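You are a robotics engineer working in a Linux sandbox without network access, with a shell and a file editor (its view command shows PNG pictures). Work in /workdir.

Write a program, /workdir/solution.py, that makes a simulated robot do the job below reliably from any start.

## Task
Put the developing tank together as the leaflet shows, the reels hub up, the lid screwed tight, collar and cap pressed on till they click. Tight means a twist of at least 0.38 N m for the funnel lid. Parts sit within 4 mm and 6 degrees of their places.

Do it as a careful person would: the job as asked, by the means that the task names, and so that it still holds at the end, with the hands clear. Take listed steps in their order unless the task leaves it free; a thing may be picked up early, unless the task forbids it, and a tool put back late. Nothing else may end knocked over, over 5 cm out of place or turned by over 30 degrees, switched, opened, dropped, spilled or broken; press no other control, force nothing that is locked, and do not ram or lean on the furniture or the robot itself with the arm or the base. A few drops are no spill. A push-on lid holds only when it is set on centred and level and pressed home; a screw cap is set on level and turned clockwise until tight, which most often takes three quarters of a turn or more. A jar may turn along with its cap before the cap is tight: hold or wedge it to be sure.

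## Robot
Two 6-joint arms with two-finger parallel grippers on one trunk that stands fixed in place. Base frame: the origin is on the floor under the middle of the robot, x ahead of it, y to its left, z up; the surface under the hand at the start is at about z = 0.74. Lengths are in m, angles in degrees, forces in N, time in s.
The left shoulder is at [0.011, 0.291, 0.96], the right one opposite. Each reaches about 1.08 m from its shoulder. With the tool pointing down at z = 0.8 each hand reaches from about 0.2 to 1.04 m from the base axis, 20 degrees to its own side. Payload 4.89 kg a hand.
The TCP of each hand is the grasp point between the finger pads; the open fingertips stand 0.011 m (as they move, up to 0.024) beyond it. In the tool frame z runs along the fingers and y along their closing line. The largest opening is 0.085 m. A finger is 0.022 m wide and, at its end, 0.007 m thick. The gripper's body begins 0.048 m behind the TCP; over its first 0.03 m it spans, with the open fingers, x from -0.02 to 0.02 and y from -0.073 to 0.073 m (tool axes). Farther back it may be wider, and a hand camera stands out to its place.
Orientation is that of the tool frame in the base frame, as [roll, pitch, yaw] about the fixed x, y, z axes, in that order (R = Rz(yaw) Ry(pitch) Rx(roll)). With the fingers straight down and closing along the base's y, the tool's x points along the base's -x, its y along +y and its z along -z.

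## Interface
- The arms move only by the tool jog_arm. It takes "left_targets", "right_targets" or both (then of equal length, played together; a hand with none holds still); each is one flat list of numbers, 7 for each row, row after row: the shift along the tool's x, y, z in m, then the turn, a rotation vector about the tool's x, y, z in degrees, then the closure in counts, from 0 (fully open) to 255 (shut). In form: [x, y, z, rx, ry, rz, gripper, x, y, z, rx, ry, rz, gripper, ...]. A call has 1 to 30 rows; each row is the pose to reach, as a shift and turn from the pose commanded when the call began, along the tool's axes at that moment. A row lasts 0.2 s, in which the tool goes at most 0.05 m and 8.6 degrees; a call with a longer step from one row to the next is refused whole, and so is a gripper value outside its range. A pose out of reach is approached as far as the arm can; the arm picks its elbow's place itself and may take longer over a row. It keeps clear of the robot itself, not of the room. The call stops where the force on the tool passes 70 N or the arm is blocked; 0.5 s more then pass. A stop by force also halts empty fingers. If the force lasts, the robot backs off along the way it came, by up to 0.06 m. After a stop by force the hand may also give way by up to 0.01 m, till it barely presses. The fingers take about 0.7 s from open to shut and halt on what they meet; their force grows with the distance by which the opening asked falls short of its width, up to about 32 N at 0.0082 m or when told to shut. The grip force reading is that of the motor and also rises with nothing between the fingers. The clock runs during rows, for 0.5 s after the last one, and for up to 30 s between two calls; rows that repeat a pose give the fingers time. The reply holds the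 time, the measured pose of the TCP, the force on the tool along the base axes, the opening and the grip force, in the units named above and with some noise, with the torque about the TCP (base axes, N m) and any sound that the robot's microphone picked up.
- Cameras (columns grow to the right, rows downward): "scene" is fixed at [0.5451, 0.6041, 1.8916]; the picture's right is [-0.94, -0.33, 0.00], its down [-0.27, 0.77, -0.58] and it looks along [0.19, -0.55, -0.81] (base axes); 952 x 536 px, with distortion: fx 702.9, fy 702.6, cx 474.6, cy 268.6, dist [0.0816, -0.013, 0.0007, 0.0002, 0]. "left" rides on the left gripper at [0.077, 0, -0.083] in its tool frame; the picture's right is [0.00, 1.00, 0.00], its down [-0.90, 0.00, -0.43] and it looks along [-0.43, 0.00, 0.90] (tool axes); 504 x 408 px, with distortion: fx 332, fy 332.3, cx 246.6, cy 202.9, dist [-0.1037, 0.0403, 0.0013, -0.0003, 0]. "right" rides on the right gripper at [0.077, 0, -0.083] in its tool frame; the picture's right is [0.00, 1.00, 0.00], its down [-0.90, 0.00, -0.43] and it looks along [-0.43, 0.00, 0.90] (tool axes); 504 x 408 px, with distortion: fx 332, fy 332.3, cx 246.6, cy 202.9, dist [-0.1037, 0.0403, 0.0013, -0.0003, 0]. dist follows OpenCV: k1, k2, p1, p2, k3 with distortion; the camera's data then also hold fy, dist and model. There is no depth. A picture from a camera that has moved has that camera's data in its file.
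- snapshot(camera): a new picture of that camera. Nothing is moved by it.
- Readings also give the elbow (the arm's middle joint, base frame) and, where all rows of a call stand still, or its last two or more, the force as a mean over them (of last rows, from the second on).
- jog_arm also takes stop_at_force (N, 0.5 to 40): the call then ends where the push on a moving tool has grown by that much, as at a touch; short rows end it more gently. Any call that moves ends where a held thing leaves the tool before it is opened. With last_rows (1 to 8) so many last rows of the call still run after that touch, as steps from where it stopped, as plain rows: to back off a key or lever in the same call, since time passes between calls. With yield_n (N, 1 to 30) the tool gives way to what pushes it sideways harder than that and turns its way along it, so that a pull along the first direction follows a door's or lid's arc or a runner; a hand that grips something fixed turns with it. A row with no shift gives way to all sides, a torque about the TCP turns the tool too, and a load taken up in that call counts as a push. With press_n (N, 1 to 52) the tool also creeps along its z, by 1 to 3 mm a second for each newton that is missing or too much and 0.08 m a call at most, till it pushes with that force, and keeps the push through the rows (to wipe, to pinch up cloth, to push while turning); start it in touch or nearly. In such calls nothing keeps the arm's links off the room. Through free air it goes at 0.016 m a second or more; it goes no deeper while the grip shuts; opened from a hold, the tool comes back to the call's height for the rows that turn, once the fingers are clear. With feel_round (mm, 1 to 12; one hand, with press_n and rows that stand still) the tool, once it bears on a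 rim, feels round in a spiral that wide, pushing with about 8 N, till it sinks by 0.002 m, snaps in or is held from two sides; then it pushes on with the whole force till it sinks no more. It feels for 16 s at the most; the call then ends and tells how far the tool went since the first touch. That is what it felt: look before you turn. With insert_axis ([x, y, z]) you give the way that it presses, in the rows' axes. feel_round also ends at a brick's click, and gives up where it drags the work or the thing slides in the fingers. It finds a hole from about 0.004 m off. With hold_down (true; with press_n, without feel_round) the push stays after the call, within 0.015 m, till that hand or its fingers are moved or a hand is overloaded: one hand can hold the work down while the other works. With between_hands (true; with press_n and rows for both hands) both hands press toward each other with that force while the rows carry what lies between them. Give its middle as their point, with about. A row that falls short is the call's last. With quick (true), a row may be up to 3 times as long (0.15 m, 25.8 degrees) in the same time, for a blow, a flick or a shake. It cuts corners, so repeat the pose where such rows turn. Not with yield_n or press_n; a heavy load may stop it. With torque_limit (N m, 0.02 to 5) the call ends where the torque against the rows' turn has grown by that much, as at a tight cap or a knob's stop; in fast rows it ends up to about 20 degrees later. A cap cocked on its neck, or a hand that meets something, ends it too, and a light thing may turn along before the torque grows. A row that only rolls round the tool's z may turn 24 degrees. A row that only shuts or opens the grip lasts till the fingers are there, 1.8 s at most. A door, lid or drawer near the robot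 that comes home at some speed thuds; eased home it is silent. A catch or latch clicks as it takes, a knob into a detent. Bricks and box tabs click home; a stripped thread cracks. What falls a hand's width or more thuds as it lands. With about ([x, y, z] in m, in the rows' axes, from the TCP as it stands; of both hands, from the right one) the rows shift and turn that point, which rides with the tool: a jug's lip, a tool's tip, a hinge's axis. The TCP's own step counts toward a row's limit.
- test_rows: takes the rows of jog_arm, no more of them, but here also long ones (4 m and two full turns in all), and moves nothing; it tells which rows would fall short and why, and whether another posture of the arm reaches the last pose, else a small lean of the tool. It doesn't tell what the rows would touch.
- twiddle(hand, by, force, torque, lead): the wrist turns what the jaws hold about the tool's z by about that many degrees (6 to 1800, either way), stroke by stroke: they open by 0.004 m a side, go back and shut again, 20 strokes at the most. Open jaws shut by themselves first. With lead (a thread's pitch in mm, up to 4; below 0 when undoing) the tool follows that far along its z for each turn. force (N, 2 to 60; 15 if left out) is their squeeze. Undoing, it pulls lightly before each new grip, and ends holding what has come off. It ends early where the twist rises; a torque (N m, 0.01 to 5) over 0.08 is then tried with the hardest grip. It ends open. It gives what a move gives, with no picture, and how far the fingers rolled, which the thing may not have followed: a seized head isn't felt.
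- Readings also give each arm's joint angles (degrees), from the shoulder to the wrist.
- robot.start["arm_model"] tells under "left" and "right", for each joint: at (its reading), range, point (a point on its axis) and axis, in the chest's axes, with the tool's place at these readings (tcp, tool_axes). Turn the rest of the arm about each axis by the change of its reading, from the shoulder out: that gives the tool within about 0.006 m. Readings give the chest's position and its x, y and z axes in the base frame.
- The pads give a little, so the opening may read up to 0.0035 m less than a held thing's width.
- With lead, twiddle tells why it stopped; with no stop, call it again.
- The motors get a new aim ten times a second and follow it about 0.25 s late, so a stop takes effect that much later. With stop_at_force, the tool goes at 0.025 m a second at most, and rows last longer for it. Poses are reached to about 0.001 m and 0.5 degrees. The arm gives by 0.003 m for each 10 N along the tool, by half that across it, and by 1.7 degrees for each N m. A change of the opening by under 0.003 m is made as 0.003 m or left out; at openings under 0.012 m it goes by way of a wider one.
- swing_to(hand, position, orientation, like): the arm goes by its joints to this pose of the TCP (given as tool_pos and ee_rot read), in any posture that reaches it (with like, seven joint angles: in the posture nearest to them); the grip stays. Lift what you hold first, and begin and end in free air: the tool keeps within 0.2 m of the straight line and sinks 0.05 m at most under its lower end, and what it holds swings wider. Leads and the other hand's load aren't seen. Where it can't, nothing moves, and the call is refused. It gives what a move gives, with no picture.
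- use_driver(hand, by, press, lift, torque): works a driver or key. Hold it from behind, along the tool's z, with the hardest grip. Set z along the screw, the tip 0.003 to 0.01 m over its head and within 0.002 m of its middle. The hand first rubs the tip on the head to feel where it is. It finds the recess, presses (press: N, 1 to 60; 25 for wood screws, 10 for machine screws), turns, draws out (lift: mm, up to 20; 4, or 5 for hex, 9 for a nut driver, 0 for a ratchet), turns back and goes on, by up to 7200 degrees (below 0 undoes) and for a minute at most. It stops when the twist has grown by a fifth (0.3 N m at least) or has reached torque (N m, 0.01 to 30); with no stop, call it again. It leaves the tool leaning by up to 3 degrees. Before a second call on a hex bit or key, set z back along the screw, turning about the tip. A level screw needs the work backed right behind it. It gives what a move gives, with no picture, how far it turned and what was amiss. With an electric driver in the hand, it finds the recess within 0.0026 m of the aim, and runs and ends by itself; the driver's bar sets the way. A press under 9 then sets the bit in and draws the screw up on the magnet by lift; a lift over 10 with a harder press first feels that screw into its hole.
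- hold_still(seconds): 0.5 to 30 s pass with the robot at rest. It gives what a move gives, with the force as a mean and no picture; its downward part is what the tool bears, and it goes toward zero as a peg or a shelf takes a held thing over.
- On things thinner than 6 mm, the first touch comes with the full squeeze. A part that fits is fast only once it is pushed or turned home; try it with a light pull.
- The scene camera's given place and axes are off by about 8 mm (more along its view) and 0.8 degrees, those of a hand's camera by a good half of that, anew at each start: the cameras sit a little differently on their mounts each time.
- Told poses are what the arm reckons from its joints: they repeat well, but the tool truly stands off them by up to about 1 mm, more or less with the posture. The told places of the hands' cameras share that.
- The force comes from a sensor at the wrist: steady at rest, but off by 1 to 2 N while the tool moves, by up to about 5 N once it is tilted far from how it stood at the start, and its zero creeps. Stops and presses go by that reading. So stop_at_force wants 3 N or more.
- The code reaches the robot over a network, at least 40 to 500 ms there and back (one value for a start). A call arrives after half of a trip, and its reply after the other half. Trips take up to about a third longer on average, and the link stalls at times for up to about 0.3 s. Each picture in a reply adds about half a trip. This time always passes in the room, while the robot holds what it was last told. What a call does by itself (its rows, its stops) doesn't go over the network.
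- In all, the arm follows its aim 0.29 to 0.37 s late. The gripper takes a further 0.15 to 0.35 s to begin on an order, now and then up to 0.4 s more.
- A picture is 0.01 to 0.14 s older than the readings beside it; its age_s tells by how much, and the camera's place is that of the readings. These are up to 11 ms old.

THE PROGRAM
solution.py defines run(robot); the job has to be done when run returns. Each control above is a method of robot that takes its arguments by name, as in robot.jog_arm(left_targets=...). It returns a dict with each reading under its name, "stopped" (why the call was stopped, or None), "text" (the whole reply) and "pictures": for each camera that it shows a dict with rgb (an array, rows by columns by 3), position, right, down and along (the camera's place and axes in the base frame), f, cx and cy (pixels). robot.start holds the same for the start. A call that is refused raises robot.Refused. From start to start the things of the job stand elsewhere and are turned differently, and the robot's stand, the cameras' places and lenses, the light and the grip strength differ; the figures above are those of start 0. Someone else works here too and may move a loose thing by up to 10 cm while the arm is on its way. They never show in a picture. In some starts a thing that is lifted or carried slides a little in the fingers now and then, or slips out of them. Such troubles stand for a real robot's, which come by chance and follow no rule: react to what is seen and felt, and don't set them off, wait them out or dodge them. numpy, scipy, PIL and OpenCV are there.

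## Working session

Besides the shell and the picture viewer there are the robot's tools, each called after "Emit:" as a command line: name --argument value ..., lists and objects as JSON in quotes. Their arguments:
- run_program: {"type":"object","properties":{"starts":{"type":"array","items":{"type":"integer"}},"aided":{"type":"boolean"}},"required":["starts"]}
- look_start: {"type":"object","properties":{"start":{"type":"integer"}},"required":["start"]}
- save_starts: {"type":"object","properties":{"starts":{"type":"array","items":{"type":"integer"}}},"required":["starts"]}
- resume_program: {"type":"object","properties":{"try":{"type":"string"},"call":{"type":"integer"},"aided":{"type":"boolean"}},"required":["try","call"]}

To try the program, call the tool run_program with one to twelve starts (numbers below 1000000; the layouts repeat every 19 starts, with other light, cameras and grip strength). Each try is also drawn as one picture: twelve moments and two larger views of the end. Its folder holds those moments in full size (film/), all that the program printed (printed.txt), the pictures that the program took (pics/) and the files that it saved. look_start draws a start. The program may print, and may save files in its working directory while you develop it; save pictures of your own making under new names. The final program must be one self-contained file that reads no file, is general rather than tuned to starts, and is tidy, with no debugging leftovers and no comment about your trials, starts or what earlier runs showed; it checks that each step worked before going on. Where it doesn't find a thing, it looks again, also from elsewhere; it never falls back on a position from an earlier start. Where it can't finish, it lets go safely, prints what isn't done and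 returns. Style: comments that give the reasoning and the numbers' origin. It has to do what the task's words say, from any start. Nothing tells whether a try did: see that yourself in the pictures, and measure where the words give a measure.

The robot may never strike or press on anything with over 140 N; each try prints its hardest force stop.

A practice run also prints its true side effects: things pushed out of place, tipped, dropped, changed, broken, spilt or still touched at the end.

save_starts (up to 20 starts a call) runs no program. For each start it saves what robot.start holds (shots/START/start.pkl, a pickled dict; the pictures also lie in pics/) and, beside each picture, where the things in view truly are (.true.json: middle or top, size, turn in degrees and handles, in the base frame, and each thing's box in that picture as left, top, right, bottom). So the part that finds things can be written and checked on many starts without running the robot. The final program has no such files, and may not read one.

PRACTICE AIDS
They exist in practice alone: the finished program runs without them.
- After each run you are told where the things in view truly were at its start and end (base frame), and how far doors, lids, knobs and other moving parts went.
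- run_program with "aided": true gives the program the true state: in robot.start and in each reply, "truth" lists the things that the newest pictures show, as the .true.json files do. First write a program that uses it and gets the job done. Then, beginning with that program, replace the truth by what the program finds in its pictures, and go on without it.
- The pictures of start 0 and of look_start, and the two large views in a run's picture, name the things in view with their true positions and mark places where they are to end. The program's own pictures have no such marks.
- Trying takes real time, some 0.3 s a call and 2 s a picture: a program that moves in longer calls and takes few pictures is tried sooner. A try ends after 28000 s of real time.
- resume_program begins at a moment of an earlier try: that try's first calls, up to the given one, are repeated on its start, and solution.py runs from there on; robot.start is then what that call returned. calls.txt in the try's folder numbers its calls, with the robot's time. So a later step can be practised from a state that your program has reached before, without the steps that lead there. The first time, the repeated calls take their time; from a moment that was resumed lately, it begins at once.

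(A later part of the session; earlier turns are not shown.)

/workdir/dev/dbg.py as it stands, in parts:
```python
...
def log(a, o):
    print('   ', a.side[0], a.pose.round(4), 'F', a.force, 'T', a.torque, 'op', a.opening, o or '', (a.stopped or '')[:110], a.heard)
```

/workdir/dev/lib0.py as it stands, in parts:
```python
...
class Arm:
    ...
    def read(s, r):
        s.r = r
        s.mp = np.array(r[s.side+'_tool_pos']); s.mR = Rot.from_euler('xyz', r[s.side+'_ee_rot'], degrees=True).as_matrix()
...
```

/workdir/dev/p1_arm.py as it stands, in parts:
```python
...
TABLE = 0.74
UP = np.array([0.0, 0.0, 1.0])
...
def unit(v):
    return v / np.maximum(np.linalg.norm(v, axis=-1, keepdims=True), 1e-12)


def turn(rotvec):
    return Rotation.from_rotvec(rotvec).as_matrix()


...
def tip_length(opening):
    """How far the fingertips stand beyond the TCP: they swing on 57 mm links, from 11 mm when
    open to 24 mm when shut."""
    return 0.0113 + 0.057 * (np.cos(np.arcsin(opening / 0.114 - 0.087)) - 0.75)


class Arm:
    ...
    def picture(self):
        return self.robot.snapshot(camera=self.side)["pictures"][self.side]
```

View /workdir/v/a.png

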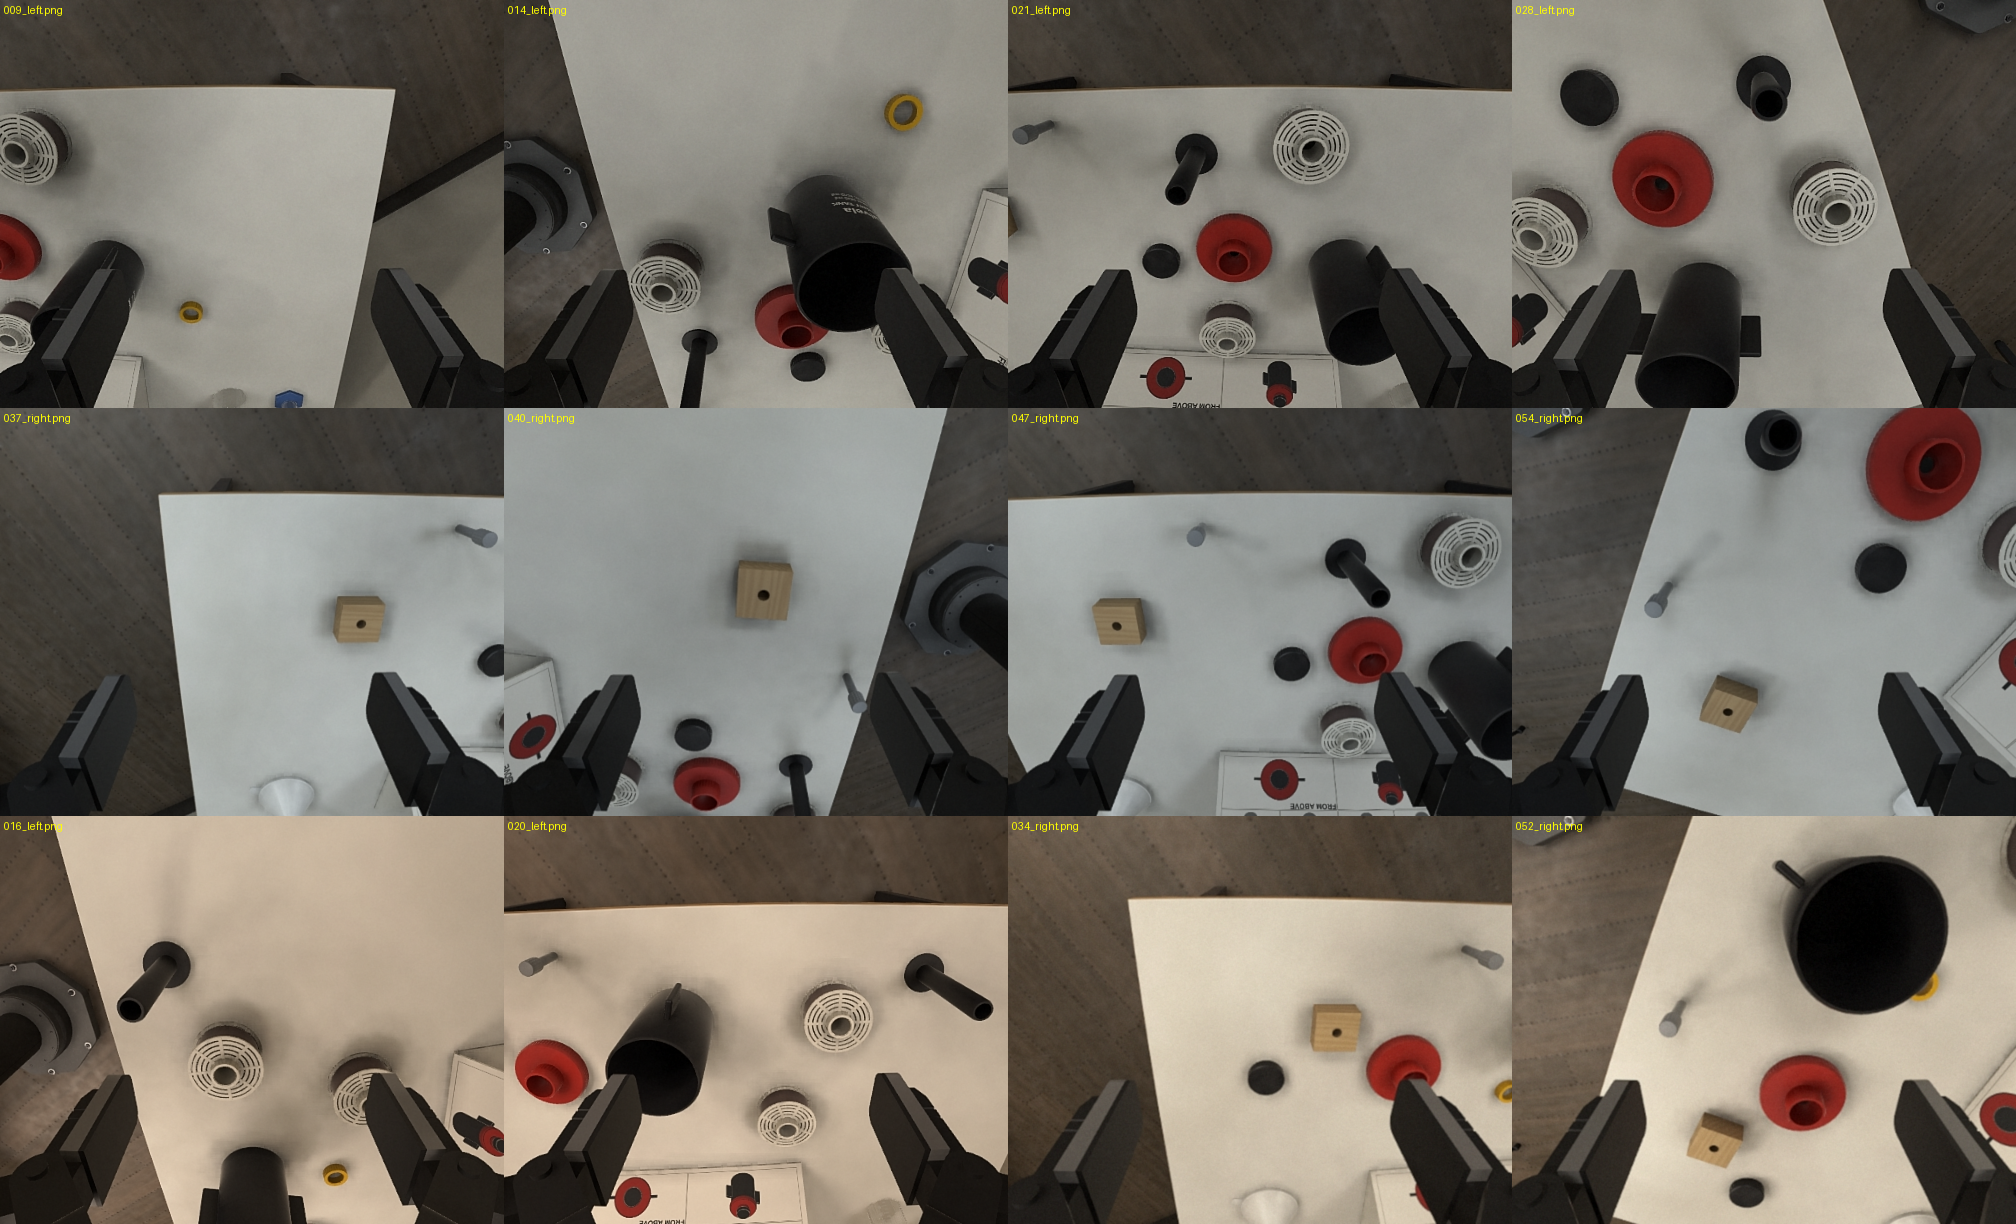

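```bash
cd /workdir; python3 -c "
import pickle,numpy as np
np.set_printoptions(precision=4,suppress=True,linewidth=200)
for s in (0,17):
    for v in pickle.load(open(f'runs/011_start{s}/views.pkl','rb')):
        c=v['pic'];R=v['R']; d=R.T@(c['position']-v['p'])
        print(s,v['side'],d, R@(d-[.077,0,-.0827]), R.T@c['along'],R.T@c['right'])
"
```

```text
0 left [ 0.0763  0.0004 -0.0833] [0.0007 0.0004 0.0006] [-0.4307  0.0005  0.9026] [0.0012 1.     0.0001]
0 left [ 0.0774  0.0003 -0.0832] [0.0003 0.0004 0.0005] [-0.4299  0.0013  0.9029] [ 0.0014  0.9999 -0.0008]
0 left [ 0.0762  0.0006 -0.0833] [0.0008 0.0006 0.0006] [-0.4299 -0.0008  0.9029] [0.0013 1.     0.0014]
0 left [ 0.0766 -0.0004 -0.0832] [0.0006 0.0002 0.0005] [-0.4303 -0.0003  0.9028] [0.002  1.     0.0014]
0 right [ 0.0769 -0.0006 -0.0826] [ 0.0001 -0.0006 -0.0001] [-0.4307  0.0001  0.9025] [0.0014 1.     0.0006]
0 right [ 0.0774  0.0002 -0.0824] [-0.0001 -0.0004 -0.0003] [-0.4292 -0.0002  0.9032] [0.002  1.     0.0013]
0 right [ 0.0771 -0.0009 -0.0821] [-0.0001 -0.0009 -0.0006] [-0.4306  0.0002  0.9025] [0.0006 1.     0.0001]
0 right [ 0.0763 -0.0007 -0.0825] [-0.0003 -0.001  -0.0002] [-0.4313  0.0008  0.9022] [0.0022 0.9999 0.0002]
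17 left [ 0.0761  0.0003 -0.0834] [0.0009 0.0003 0.0007] [-0.4303 -0.0003  0.9027] [-0.001   1.     -0.0002]
17 left [ 0.0775  0.0009 -0.0832] [0.0009 0.0004 0.0005] [-0.4298 -0.0004  0.9029] [-0.0002  1.0001  0.0004]
17 left [ 0.0764  0.0005 -0.0833] [0.0006 0.0005 0.0006] [-0.4304 -0.0004  0.9026] [-0.0011  1.     -0.0002]
17 left [ 0.0764 -0.0007 -0.0831] [0.0008 0.0003 0.0004] [-0.431   0.0004  0.9023] [ 0.0005  1.0001 -0.0003]
17 right [ 0.0771 -0.0008 -0.0823] [-0.0001 -0.0008 -0.0004] [-0.4298  0.0012  0.9029] [-0.0005  1.     -0.0016]
17 right [ 0.0773  0.0002 -0.0825] [-0.0002 -0.0003 -0.0002] [-0.4313 -0.0007  0.9022] [-0.0002  1.      0.0006]
17 right [ 0.0771 -0.0009 -0.0821] [-0.0001 -0.0009 -0.0006] [-0.4301  0.0012  0.9027] [-0.0001  1.     -0.0014]
17 right [ 0.0763 -0.0007 -0.0821] [-0.0003 -0.001  -0.0006] [-0.429   0.0008  0.9033] [-0.0004  0.9999 -0.0011]
```

```bash
cd /workdir; cat > dev/p2_see.py <<'EOF'


# ------------------------------------------------------------------------------ the parts

class Shape:
    """A part as a stack of tubes (outer radius, inner radius, foot, top) on one axis.
    colour names the picture channel in which it stands out from the table; rings are further
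    round edges (radius, height, channel, +1 if the channel is higher inside, -1 if outside,
    0 for a thin line)."""

    def __init__(self, tubes, colour, rings=(), outline=None):
        self.tubes = np.array(tubes, float)
        self.colour, self.rings = colour, rings
        self.outline = self.tubes if outline is None else np.array(outline, float)
        self.radius, self.height = self.tubes[:, 0].max(), self.tubes[:, 3].max()


SHAPES = {
    "tank": Shape([(0.052, 0.0492, 0, 0.146), (0.052, 0, 0, 0.004)], "dark",
                  [(0.0492, 0.146, "deep", 1)]),
    "column": Shape([(0.028, 0, 0, 0.004), (0.0125, 0, 0, 0.134)], "dark",
                    [(0.009, 0.134, "deep", 1)]),
    "reel": Shape([(0.046, 0.0135, 0, 0.003), (0.042, 0.0135, 0, 0.042), (0.046, 0.0135, 0.039, 0.042),
                   (0.017, 0.0135, 0, 0.054)], "dark",
                  [(0.0135, 0.054, "dark", 1)] + [(r, 0.0425, "dark", 0) for r in (0.0245, 0.030, 0.0355)],
                  outline=[(0.042, 0, 0.003, 0.039)]),
    "collar": Shape([(0.018, 0.0128, 0, 0.0125)], "yellow"),
    "lid": Shape([(0.0565, 0, 0, 0.016), (0.024, 0, 0, 0.044)], "red", [(0.0215, 0.044, "dark", 1)]),
    "rod": Shape([(0.005, 0, 0, 0.046), (0.0095, 0, 0.046, 0.066)], "grey"),
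    "cap": Shape([(0.028, 0, 0, 0.0155)], "dark"),
}


class Part:
    """Where a part is believed to be: the middle of its foot, and its axis."""

    def __init__(self, kind, p, axis=UP):
        self.kind, self.shape = kind, SHAPES[kind]
        self.p, self.axis = np.array(p, float), np.array(axis, float)

    def frame(self):
        x = unit(np.cross([0.0, 1.0, 0.0] if abs(self.axis[1]) < 0.9 else UP, self.axis))
        return np.column_stack([x, np.cross(self.axis, x), self.axis])

    def blocks(self, points, eye, first=1e-4, shrink=0.0003):
        """Which sight lines from the points to the eye pass through this part.  With first
        below 0 the lines go on behind the points."""
        F = self.frame()
        a, d = (points - self.p) @ F, (eye - points) @ F
        dz = np.where(np.abs(d[:, 2]) < 1e-9, 1e-9, d[:, 2])
        nearest = -(a[:, :2] * d[:, :2]).sum(1) / np.maximum((d[:, :2] ** 2).sum(1), 1e-12)
        hit = np.zeros(len(points), bool)
        for outer, inner, foot, top in self.shape.tubes:
            t = np.sort([(foot + shrink - a[:, 2]) / dz, (top - shrink - a[:, 2]) / dz], axis=0)
            t0, t1 = np.maximum(t[0], first), np.minimum(t[1], 1.0)
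            r0, r1, least = (np.linalg.norm(a[:, :2] + d[:, :2] * s[:, None], axis=1)
                             for s in (t0, t1, np.clip(nearest, t0, t1)))
            hit |= (t0 < t1) & (least < outer - shrink) & (np.maximum(r0, r1) > inner + shrink * (inner > 0))
        return hit


# ---------------------------------------------------------------------------- the pictures

CAMERA_AT = np.array([0.077, 0.0, -0.083])


def finger_boxes(opening):
    """Boxes (half width in x, from y, to y, from z, to z) round one finger's pad, its carrier and
    its links, in the tool's axes."""
    y, tip = opening / 2, tip_length(opening)
    return [(0.011, y, y + 0.0075, tip - 0.038, tip),
            (0.009, y, y + 0.015, tip - 0.045, tip - 0.012),
            (0.019, y - 0.002, y + 0.022, tip - 0.075, tip - 0.040),
            (0.019, y + 0.004, y + 0.045, tip - 0.085, tip - 0.050)]


class View:
    """A hand camera's picture.  mount is that camera's correction (turn, shift in its own axes),
    shared by all its views and refined in place."""

    def __init__(self, picture, tool_p, tool_R, opening, mount):
        self.mount, self.opening = mount, opening
        self.tool_p, self.tool_R = tool_p.copy(), tool_R.copy()
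        self.told_R = Rotation.from_matrix(np.column_stack([picture[k] for k in ("right", "down", "along")])).as_matrix()
        self.told_p = tool_p + tool_R @ CAMERA_AT
        self.focal = np.array([picture["f"], picture.get("fy", picture["f"])])
        self.middle = np.array([picture["cx"], picture["cy"]])
        self.dist = np.array(picture.get("dist", np.zeros(5)), float)
        rgb = cv2.GaussianBlur(picture["rgb"].astype(np.float32), (0, 0), 0.7)
        self.size = np.array(rgb.shape[1::-1])
        # The table is the brightest large thing in every view: it serves as the white card.
        grey = rgb.mean(2)
        rgb /= np.median(rgb[grey >= np.percentile(grey, 75)], axis=0)
        self.rgb, grey = rgb, rgb.mean(2)
        red, green, blue = np.moveaxis(rgb, 2, 0)
        slits = cv2.morphologyEx(grey, cv2.MORPH_BLACKHAT, np.ones((5, 5), np.uint8))
        # Each channel is scaled so that a clear edge in it is a step of about 1 or more.
        self.channels = {"dark": -grey / 0.25, "deep": -np.log(grey + 0.03) / 0.4,
                         "red": (red - green) / 0.2, "yellow": (green - blue) / 0.2,
                         "grey": (blue - 2 * red) / 0.15,
                         "slits": cv2.GaussianBlur(slits, (0, 0), 1.5) / 0.04}
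        self.free = self.unmasked()

    def camera(self, mount=None):
        mount = self.mount if mount is None else mount
        return self.told_p + self.told_R @ mount[3:], self.told_R @ turn(mount[:3])

    def project(self, points, mount=None):
        eye, R = self.camera(mount)
        c = (points - eye) @ R
        x, y = np.moveaxis(c[..., :2] / np.maximum(c[..., 2:], 1e-3), -1, 0)
        k1, k2, p1, p2, k3 = self.dist
        rr = np.minimum(x * x + y * y, 2.0)
        k = 1 + rr * (k1 + rr * (k2 + rr * k3))
        return self.middle + self.focal * np.stack([x * k + 2 * p1 * x * y + p2 * (rr + 2 * x * x),
                                                    y * k + 2 * p2 * x * y + p1 * (rr + 2 * y * y)], -1)

    def paint(self, mask, points, value):
        hull = cv2.convexHull(np.clip(self.project(points), -3000, 3000).astype(np.int32))
        cv2.fillConvexPoly(mask, hull, value)

    def unmasked(self):
        """1 where the hand's own fingers don't stand in the picture.  The margin allows for the
        camera's mount: 20 pixels before it is calibrated, 3 after."""
        mask = np.ones(self.size[::-1], np.uint8)
        for half, y0, y1, z0, z1 in finger_boxes(self.opening):
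            for side in (1, -1):
                box = np.array([(x, side * y, z) for x in (-half, half) for y in (y0, y1) for z in (z0, z1)])
                self.paint(mask, self.tool_p + box @ self.tool_R.T, 0)
        margin = 3 if self.mount.any() else 20
        return cv2.erode(mask, cv2.getStructuringElement(cv2.MORPH_ELLIPSE, (2 * margin + 1,) * 2)).astype(np.float32)

    def cover(self, part):
        """Take a part that is accounted for out of the picture."""
        ring = np.linspace(0, 2 * np.pi, 24, endpoint=False)
        for outer, _, foot, top in part.shape.tubes:
            local = [((outer + 0.003) * np.cos(a), (outer + 0.003) * np.sin(a), z) for a in ring for z in (foot, top)]
            self.paint(self.free, part.p + np.array(local) @ part.frame().T, 0)


def sample(image, uv):
    """Values of an image at any array of pixel places; 0 outside it."""
    flat = uv.reshape(-1, uv.shape[-2], 2).astype(np.float32)
    return cv2.remap(image, flat, None, cv2.INTER_LINEAR).reshape(uv.shape[:-1])


class Edges:
    """The points of a part's outline and rings that a view can show, with their pixels and the
    outward normals in the picture."""

    def __init__(self, part, view, others=(), count=72, rings=None, outline=True):
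        eye, F, shape = view.camera()[0], part.frame(), part.shape
        angle = (np.arange(count) + 0.5) * 2 * np.pi / count
        out = np.column_stack([np.cos(angle), np.sin(angle), np.zeros(count)])
        along = np.cross(UP, out)
        rows = []       # points, tangents, outward, channel, sign, whether an outline
        for outer, inner, foot, top in shape.outline if outline else ():
            for z in (foot, top):
                rows.append((outer * out + z * UP, along, out, shape.colour, 1, True))
                if inner:
                    rows.append((inner * out + z * UP, along, out, shape.colour, -1, True))
            e = (eye - part.p) @ F
            if np.hypot(e[0], e[1]) > outer:
                lean = np.hypot(e[0], e[1]) / np.linalg.norm(e)
                n = int(np.clip(count * lean * (top - foot) / (2 * np.pi * shape.radius), 1, count / 2))
                for a in np.arctan2(e[1], e[0]) + np.array([1, -1]) * np.arccos(outer / np.hypot(e[0], e[1])):
                    side = np.tile([np.cos(a), np.sin(a), 0.0], (n, 1))
                    heights = foot + (top - foot) * (np.arange(n) + 0.5) / n
                    rows.append((outer * side + np.outer(heights, UP), np.tile(UP, (n, 1)), side, shape.colour, 1, True))
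        for radius, z, channel, sign in shape.rings if rings is None else rings:
            rows.append((radius * out + z * UP, along, out, channel, sign, False))
        local, tangent, outward = (np.concatenate([r[i] for r in rows]) for i in range(3))
        channel, sign, rim = (np.concatenate([[r[i]] * len(r[0]) for r in rows]) for i in range(3, 6))
        points = part.p + local @ F.T
        keep = ~part.blocks(points, eye)
        if shape.outline is shape.tubes:
            keep &= ~(rim & part.blocks(points, eye, first=-2.0))
        self.total = max(keep.sum(), 1)
        for other in others:
            keep &= ~other.blocks(points, eye)
        points = points[keep]
        self.local, self.channel, self.sign = local[keep], channel[keep], sign[keep]
        self.uv = view.project(points)
        t = unit(view.project(points + 1e-4 * tangent[keep] @ F.T) - self.uv)
        normal = np.column_stack([t[:, 1], -t[:, 0]])
        away = view.project(points + 1e-4 * outward[keep] @ F.T) - self.uv
        self.normal = normal * np.where((normal * away).sum(1) < 0, -1, 1)[:, None]
        self.per_metre = view.focal[0] / np.linalg.norm(eye - part.p - part.axis * shape.height / 2)

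    def response(self, view, uv, width):
        """How clearly each edge shows at the pixels uv (..., points, 2), judged from the picture
        width pixels to either side, and whether the picture shows these places at all."""
        value = np.zeros(uv.shape[:-1], np.float32)
        for name in np.unique(self.channel):
            image = view.channels[name]
            edge, line = (self.channel == name) & (self.sign != 0), (self.channel == name) & (self.sign == 0)
            if edge.any():
                at, step = uv[..., edge, :], width * self.normal[edge]
                value[..., edge] = self.sign[edge] * (sample(image, at - step) - sample(image, at + step))
            if line.any():
                # The reels' slits are 1.5 mm wide.
                at, step = uv[..., line, :], max(1.5, 0.0018 * self.per_metre) * self.normal[line]
                value[..., line] = 2 * sample(image, at) - sample(image, at - step) - sample(image, at + step)
        inside = ((uv >= width + 2) & (uv < view.size - width - 3)).all(-1)
        return value, inside & (sample(view.free, uv) > 0.99)


class Sighting:
    """A part's edges as found in one view.  The model is first slid over the picture by up to
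    `slide` pixels; then each point takes the best edge within `window` pixels along its normal."""

    def __init__(self, part, view, others=(), slide=0, window=3.0, **features):
        self.part, self.view = part, view
        edges = Edges(part, view, others, **features)
        uv = edges.uv
        self.shown = self.share = 0.0
        self.local, self.uv, self.normal = np.zeros((0, 3)), np.zeros((0, 2)), np.zeros((0, 2))
        if len(uv) < 8:
            return
        if slide:
            pace = max(1.0, slide / 20)
            shifts = np.mgrid[-slide:slide + 0.1:pace, -slide:slide + 0.1:pace].reshape(2, -1).T
            value, valid = edges.response(view, uv + shifts[:, None], max(1.5, pace))
            uv = uv + shifts[np.argmax((np.tanh(value) * valid).sum(1))]
        steps = np.arange(-window - 0.5, window + 0.6, 0.5)
        value, valid = edges.response(view, uv + steps[:, None, None] * edges.normal, 1.0)
        valid = valid.all(0)
        best, each = np.argmax(value[1:-1], axis=0) + 1, np.arange(len(uv))
        before, peak, after = value[best - 1, each], value[best, each], value[best + 1, each]
        found = valid & (peak > 0.3) & (peak >= before) & (peak >= after)
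        offset = steps[best] + 0.25 * (before - after) / np.minimum(before - 2 * peak + after, -1e-6)
        self.local, self.normal = edges.local[found], edges.normal[found]
        self.uv = (uv + offset[:, None] * edges.normal)[found]
        self.shown = valid.sum() / edges.total
        self.share = found.sum() / max(valid.sum(), 1)

    def misses(self, part=None, mount=None):
        """Pixels by which the found edges lie off the model."""
        part = part or self.part
        return ((self.view.project(part.p + self.local @ part.frame().T, mount) - self.uv) * self.normal).sum(1)

    def quality(self):
        """The share of the visible edges that were found within a pixel of the model."""
        return self.share * np.mean(np.abs(self.misses()) < 1.0) if len(self.uv) else 0.0
EOF
cat > vis.py <<'EOF'
import pickle, json, numpy as np, cv2
exec(open('/workdir/dev/p1_arm.py').read()); exec(open('/workdir/dev/p2_see.py').read())
np.set_printoptions(precision=4,suppress=True,linewidth=200)
def truthparts(s):
    t={}
    for c in ('scene','left','right'):
        for x in json.load(open(f'/workdir/shots/{s%19}/pics/000_{c}.true.json'))['things']: t[(x['name'],tuple(x['centre']))]=x
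    return [Part(x['name'].split()[-1],[*x['centre'][:2],TABLE]) for x in t.values() if x['name'].split()[-1] in SHAPES and 'leaflet' not in x['name']]
def draw(view,parts,sights=(),scale=2,gamma=.7):
    im=(np.clip(view.rgb*.8,0,1)**gamma*255).astype(np.uint8); im=np.where(view.free[...,None]>0,im,im//2+np.array([0,0,90],np.uint8))
    im=cv2.resize(im,None,fx=scale,fy=scale,interpolation=cv2.INTER_CUBIC)
    for p in parts:
        e=Edges(p,view,[o for o in parts if o is not p])
        for u in e.uv: cv2.circle(im,tuple(np.clip(np.round((u+.5)*scale-.5),-9999,9999).astype(int)),1,(0,255,0),-1)
    for s in sights:
        if s.view is view:
            for u in s.uv: cv2.circle(im,tuple(np.round((u+.5)*scale-.5).astype(int)),1,(255,0,255),-1)
    return im
def save(ims,cols=2,f='/workdir/v/a.png'):
    h=max(i.shape[0] for i in ims); w=max(i.shape[1] for i in ims)
    W=np.zeros((h*((len(ims)+cols-1)//cols),w*cols,3),np.uint8)
    for k,i in enumerate(ims): W[k//cols*h:k//cols*h+i.shape[0],k%cols*w:k%cols*w+i.shape[1]]=i
    cv2.imwrite(f,W[...,::-1])
def loadviews(f):
    mounts={'left':np.zeros(6),'right':np.zeros(6)}
    vs=[]
    for v in pickle.load(open(f,'rb')):
        w=View(v['pic'],v['p'],v['R'],v['opening'],mounts[v['side']]); w.side=v['side']; w.truth=v.get('truth'); w.pic=v['pic']; vs.append(w)
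    return vs,mounts
EOF
cat > t1.py <<'EOF'
from vis import *
import sys
def bundle(sights,parts,mounts,perview=False):
    sides=list(mounts); views=list({id(s.view):s.view for s in sights}.values())
    x0=np.r_[np.concatenate([mounts[k] for k in sides]),np.concatenate([p.p[:2] for p in parts])]
    def res(x):
        for i,k in enumerate(sides): mounts[k][:]=x[6*i:6*i+6]
        for i,p in enumerate(parts): p.p[:2]=x[12+2*i:14+2*i]
        return np.concatenate([s.misses() for s in sights]+[x[:12]/np.tile([.01]*3+[.005]*3,2)])
    r=least_squares(res,x0,loss='soft_l1',f_scale=.5,x_scale=1e-3); res(r.x); return r
if __name__=='__main__':
  for mode in (0,1):
    for s in (0,4,12,15,17,18):
        vs,mounts=loadviews(f'runs/011_start{s}/views.pkl'); parts=truthparts(s); T=np.array([p.p for p in parts])
        if mode:
            for v in vs: v.told_p=v.pic['position']
        for slide in (10,0,0):
            S=[Sighting(p,v,[o for o in parts if o is not p],slide=slide,window=2) for v in vs for p in parts]
            S=[x for x in S if x.shown>.4 and x.share>.5]
            r=bundle(S,parts,mounts)
            for v in vs: v.free=v.unmasked()
        print(s,len(S),'mad',np.median(np.abs(r.fun)).round(3),[np.r_[np.degrees(m[:3]),m[3:]*1e3].round(2) for m in mounts.values()])
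        print('    ',((np.array([p.p for p in parts])-T)[:,:2]*1e3).round(1).tolist())
        if s==17 and not mode:
            save([draw(vs[i],parts) for i in (2,3,5,7)])
            print({k:np.round([x.quality() for x in S if x.part.kind==k],2) for k in SHAPES})
EOF
time python3 t1.py
```

```text
0 35 mad 0.566 [array([ 0.37,  0.41,  0.32, -0.22,  3.64,  2.53]), array([ 0.08, -0.26,  0.07,  3.32, -1.66, -3.55])]
     [[-0.4, 0.6], [1.4, -0.5], [0.6, -0.6], [0.2, 0.6], [0.4, -0.3], [0.5, 0.2], [1.5, -1.0], [-0.1, -0.2]]
4 35 mad 0.561 [array([ 0.44, -0.42,  0.56, -0.4 ,  4.16, -1.53]), array([-0.17,  0.29, -0.16, -4.19,  1.53,  8.57])]
     [[0.8, 0.3], [-0.5, -0.4], [-1.1, -0.6], [-1.6, -0.8], [-1.0, 0.6], [-0.7, -0.6], [-0.6, 0.1], [-0.3, -0.2]]
12 35 mad 0.537 [array([ 0.46,  0.8 , -0.36, -2.98,  3.76,  4.75]), array([-0.2 ,  0.35,  0.17,  2.47, -0.22, -1.14])]
     [[0.9, 0.6], [0.5, 0.8], [-0.1, 0.4], [-0.5, 0.2], [-1.4, 0.0], [-0.2, -0.1], [-0.4, -0.7], [-0.7, 0.0]]
15 33 mad 0.54 [array([ 0.46, -0.08, -0.08, -3.25,  5.72,  2.27]), array([ 0.33,  0.13, -0.32, -1.29, -1.76,  5.36])]
     [[0.2, -0.6], [0.6, -0.4], [2.3, -0.1], [0.8, -0.2], [0.7, -0.4], [1.1, 0.3], [0.5, -1.1], [0.2, -1.2]]
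17 38 mad 0.51 [array([ 0.02,  0.71,  0.04, -2.82, -0.11,  4.94]), array([-0.44,  0.31,  0.35, -1.87, -0.03,  0.11])]
     [[2.0, 0.3], [-0.2, 0.1], [-0.3, 0.3], [0.6, -0.3], [0.3, 0.2], [0.6, 0.1], [0.3, 0.8], [-0.3, -0.4]]
{'tank': array([0.64, 0.27, 0.66, 0.61]), 'column': array([1.  , 0.68, 0.9 , 0.98, 0.65, 0.81]), 'reel': array([0.77, 0.73, 0.67, 0.77, 0.67, 0.71, 0.7 , 0.54]), 'collar': array([0.96, 0.76]), 'lid': array([0.69, 0.93, 0.68, 0.87, 0.82, 0.28]), 'rod': array([0.99, 0.99, 0.97, 0.9 , 0.99]), 'cap': array([1.  , 1.  , 0.99, 0.9 , 0.99, 1.  , 0.98])}
18 31 mad 0.544 [array([-0.08,  0.72,  0.34, -6.21, -0.82, -2.23]), array([-0.23,  0.37, -0.2 , -0.88, -5.01,  5.05])]
     [[1.4, -3.6], [-3.2, -0.6], [0.9, -1.8], [-0.6, 0.1], [-1.1, 0.6], [-1.5, 0.4], [-1.7, 1.1], [-3.0, -0.3]]
0 35 mad 0.558 [array([0.36, 0.26, 0.37, 0.83, 3.25, 2.07]), array([-0.01, -0.36,  0.18,  4.51, -2.43, -4.95])]
     [[-1.0, -0.5], [1.7, -1.4], [0.7, -0.8], [0.5, 0.7], [0.4, -0.8], [0.6, 0.3], [1.2, -2.2], [-0.2, -0.1]]
4 35 mad 0.562 [array([ 0.45, -0.51,  0.67,  0.13,  3.97, -0.75]), array([-0.03,  0.26, -0.07, -3.97,  3.1 ,  8.25])]
     [[0.8, -0.2], [0.5, -1.4], [-0.5, -1.3], [-1.7, -2.1], [-1.4, 0.4], [-1.0, -1.2], [-1.5, -0.1], [-1.7, 0.2]]
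12 35 mad 0.543 [array([ 0.45,  0.67, -0.21, -2.02,  3.34,  5.09]), array([-0.13,  0.26,  0.24,  3.15,  0.97, -1.49])]
     [[0.5, -0.0], [0.6, -0.1], [0.7, -0.5], [-0.2, -0.1], [-2.3, -0.3], [-0.3, -0.7], [-1.1, -1.1], [-1.1, -0.2]]
15 33 mad 0.523 [array([ 0.49, -0.18,  0.06, -2.54,  6.29,  2.32]), array([ 0.42, -0.05, -0.26,  0.2 , -1.01,  4.99])]
     [[0.6, -1.1], [1.4, -0.6], [3.0, -1.5], [1.4, -1.1], [-0.2, -0.4], [1.7, -0.7], [0.2, -1.4], [-0.1, -1.0]]
17 38 mad 0.49 [array([-0.03,  0.58,  0.13, -1.91, -0.7 ,  4.71]), array([-0.46,  0.27,  0.49, -1.16, -0.14, -1.34])]
     [[3.0, 0.4], [0.1, 0.3], [0.1, 0.6], [1.5, -0.8], [0.1, 0.0], [1.8, -0.0], [0.8, 0.7], [0.0, -0.7]]
18 31 mad 0.536 [array([-0.13,  1.04,  0.34, -8.57, -1.5 , -2.47]), array([-0.25,  0.34, -0.23, -1.06, -5.03,  4.55])]
     [[1.0, -4.7], [-4.0, -0.2], [0.3, -2.1], [-1.3, -0.5], [-1.5, 1.2], [-1.8, 0.8], [-2.2, 1.5], [-3.7, 0.1]]
real	0m57.107s
user	1m14.724s
sys	0m0.554s
```

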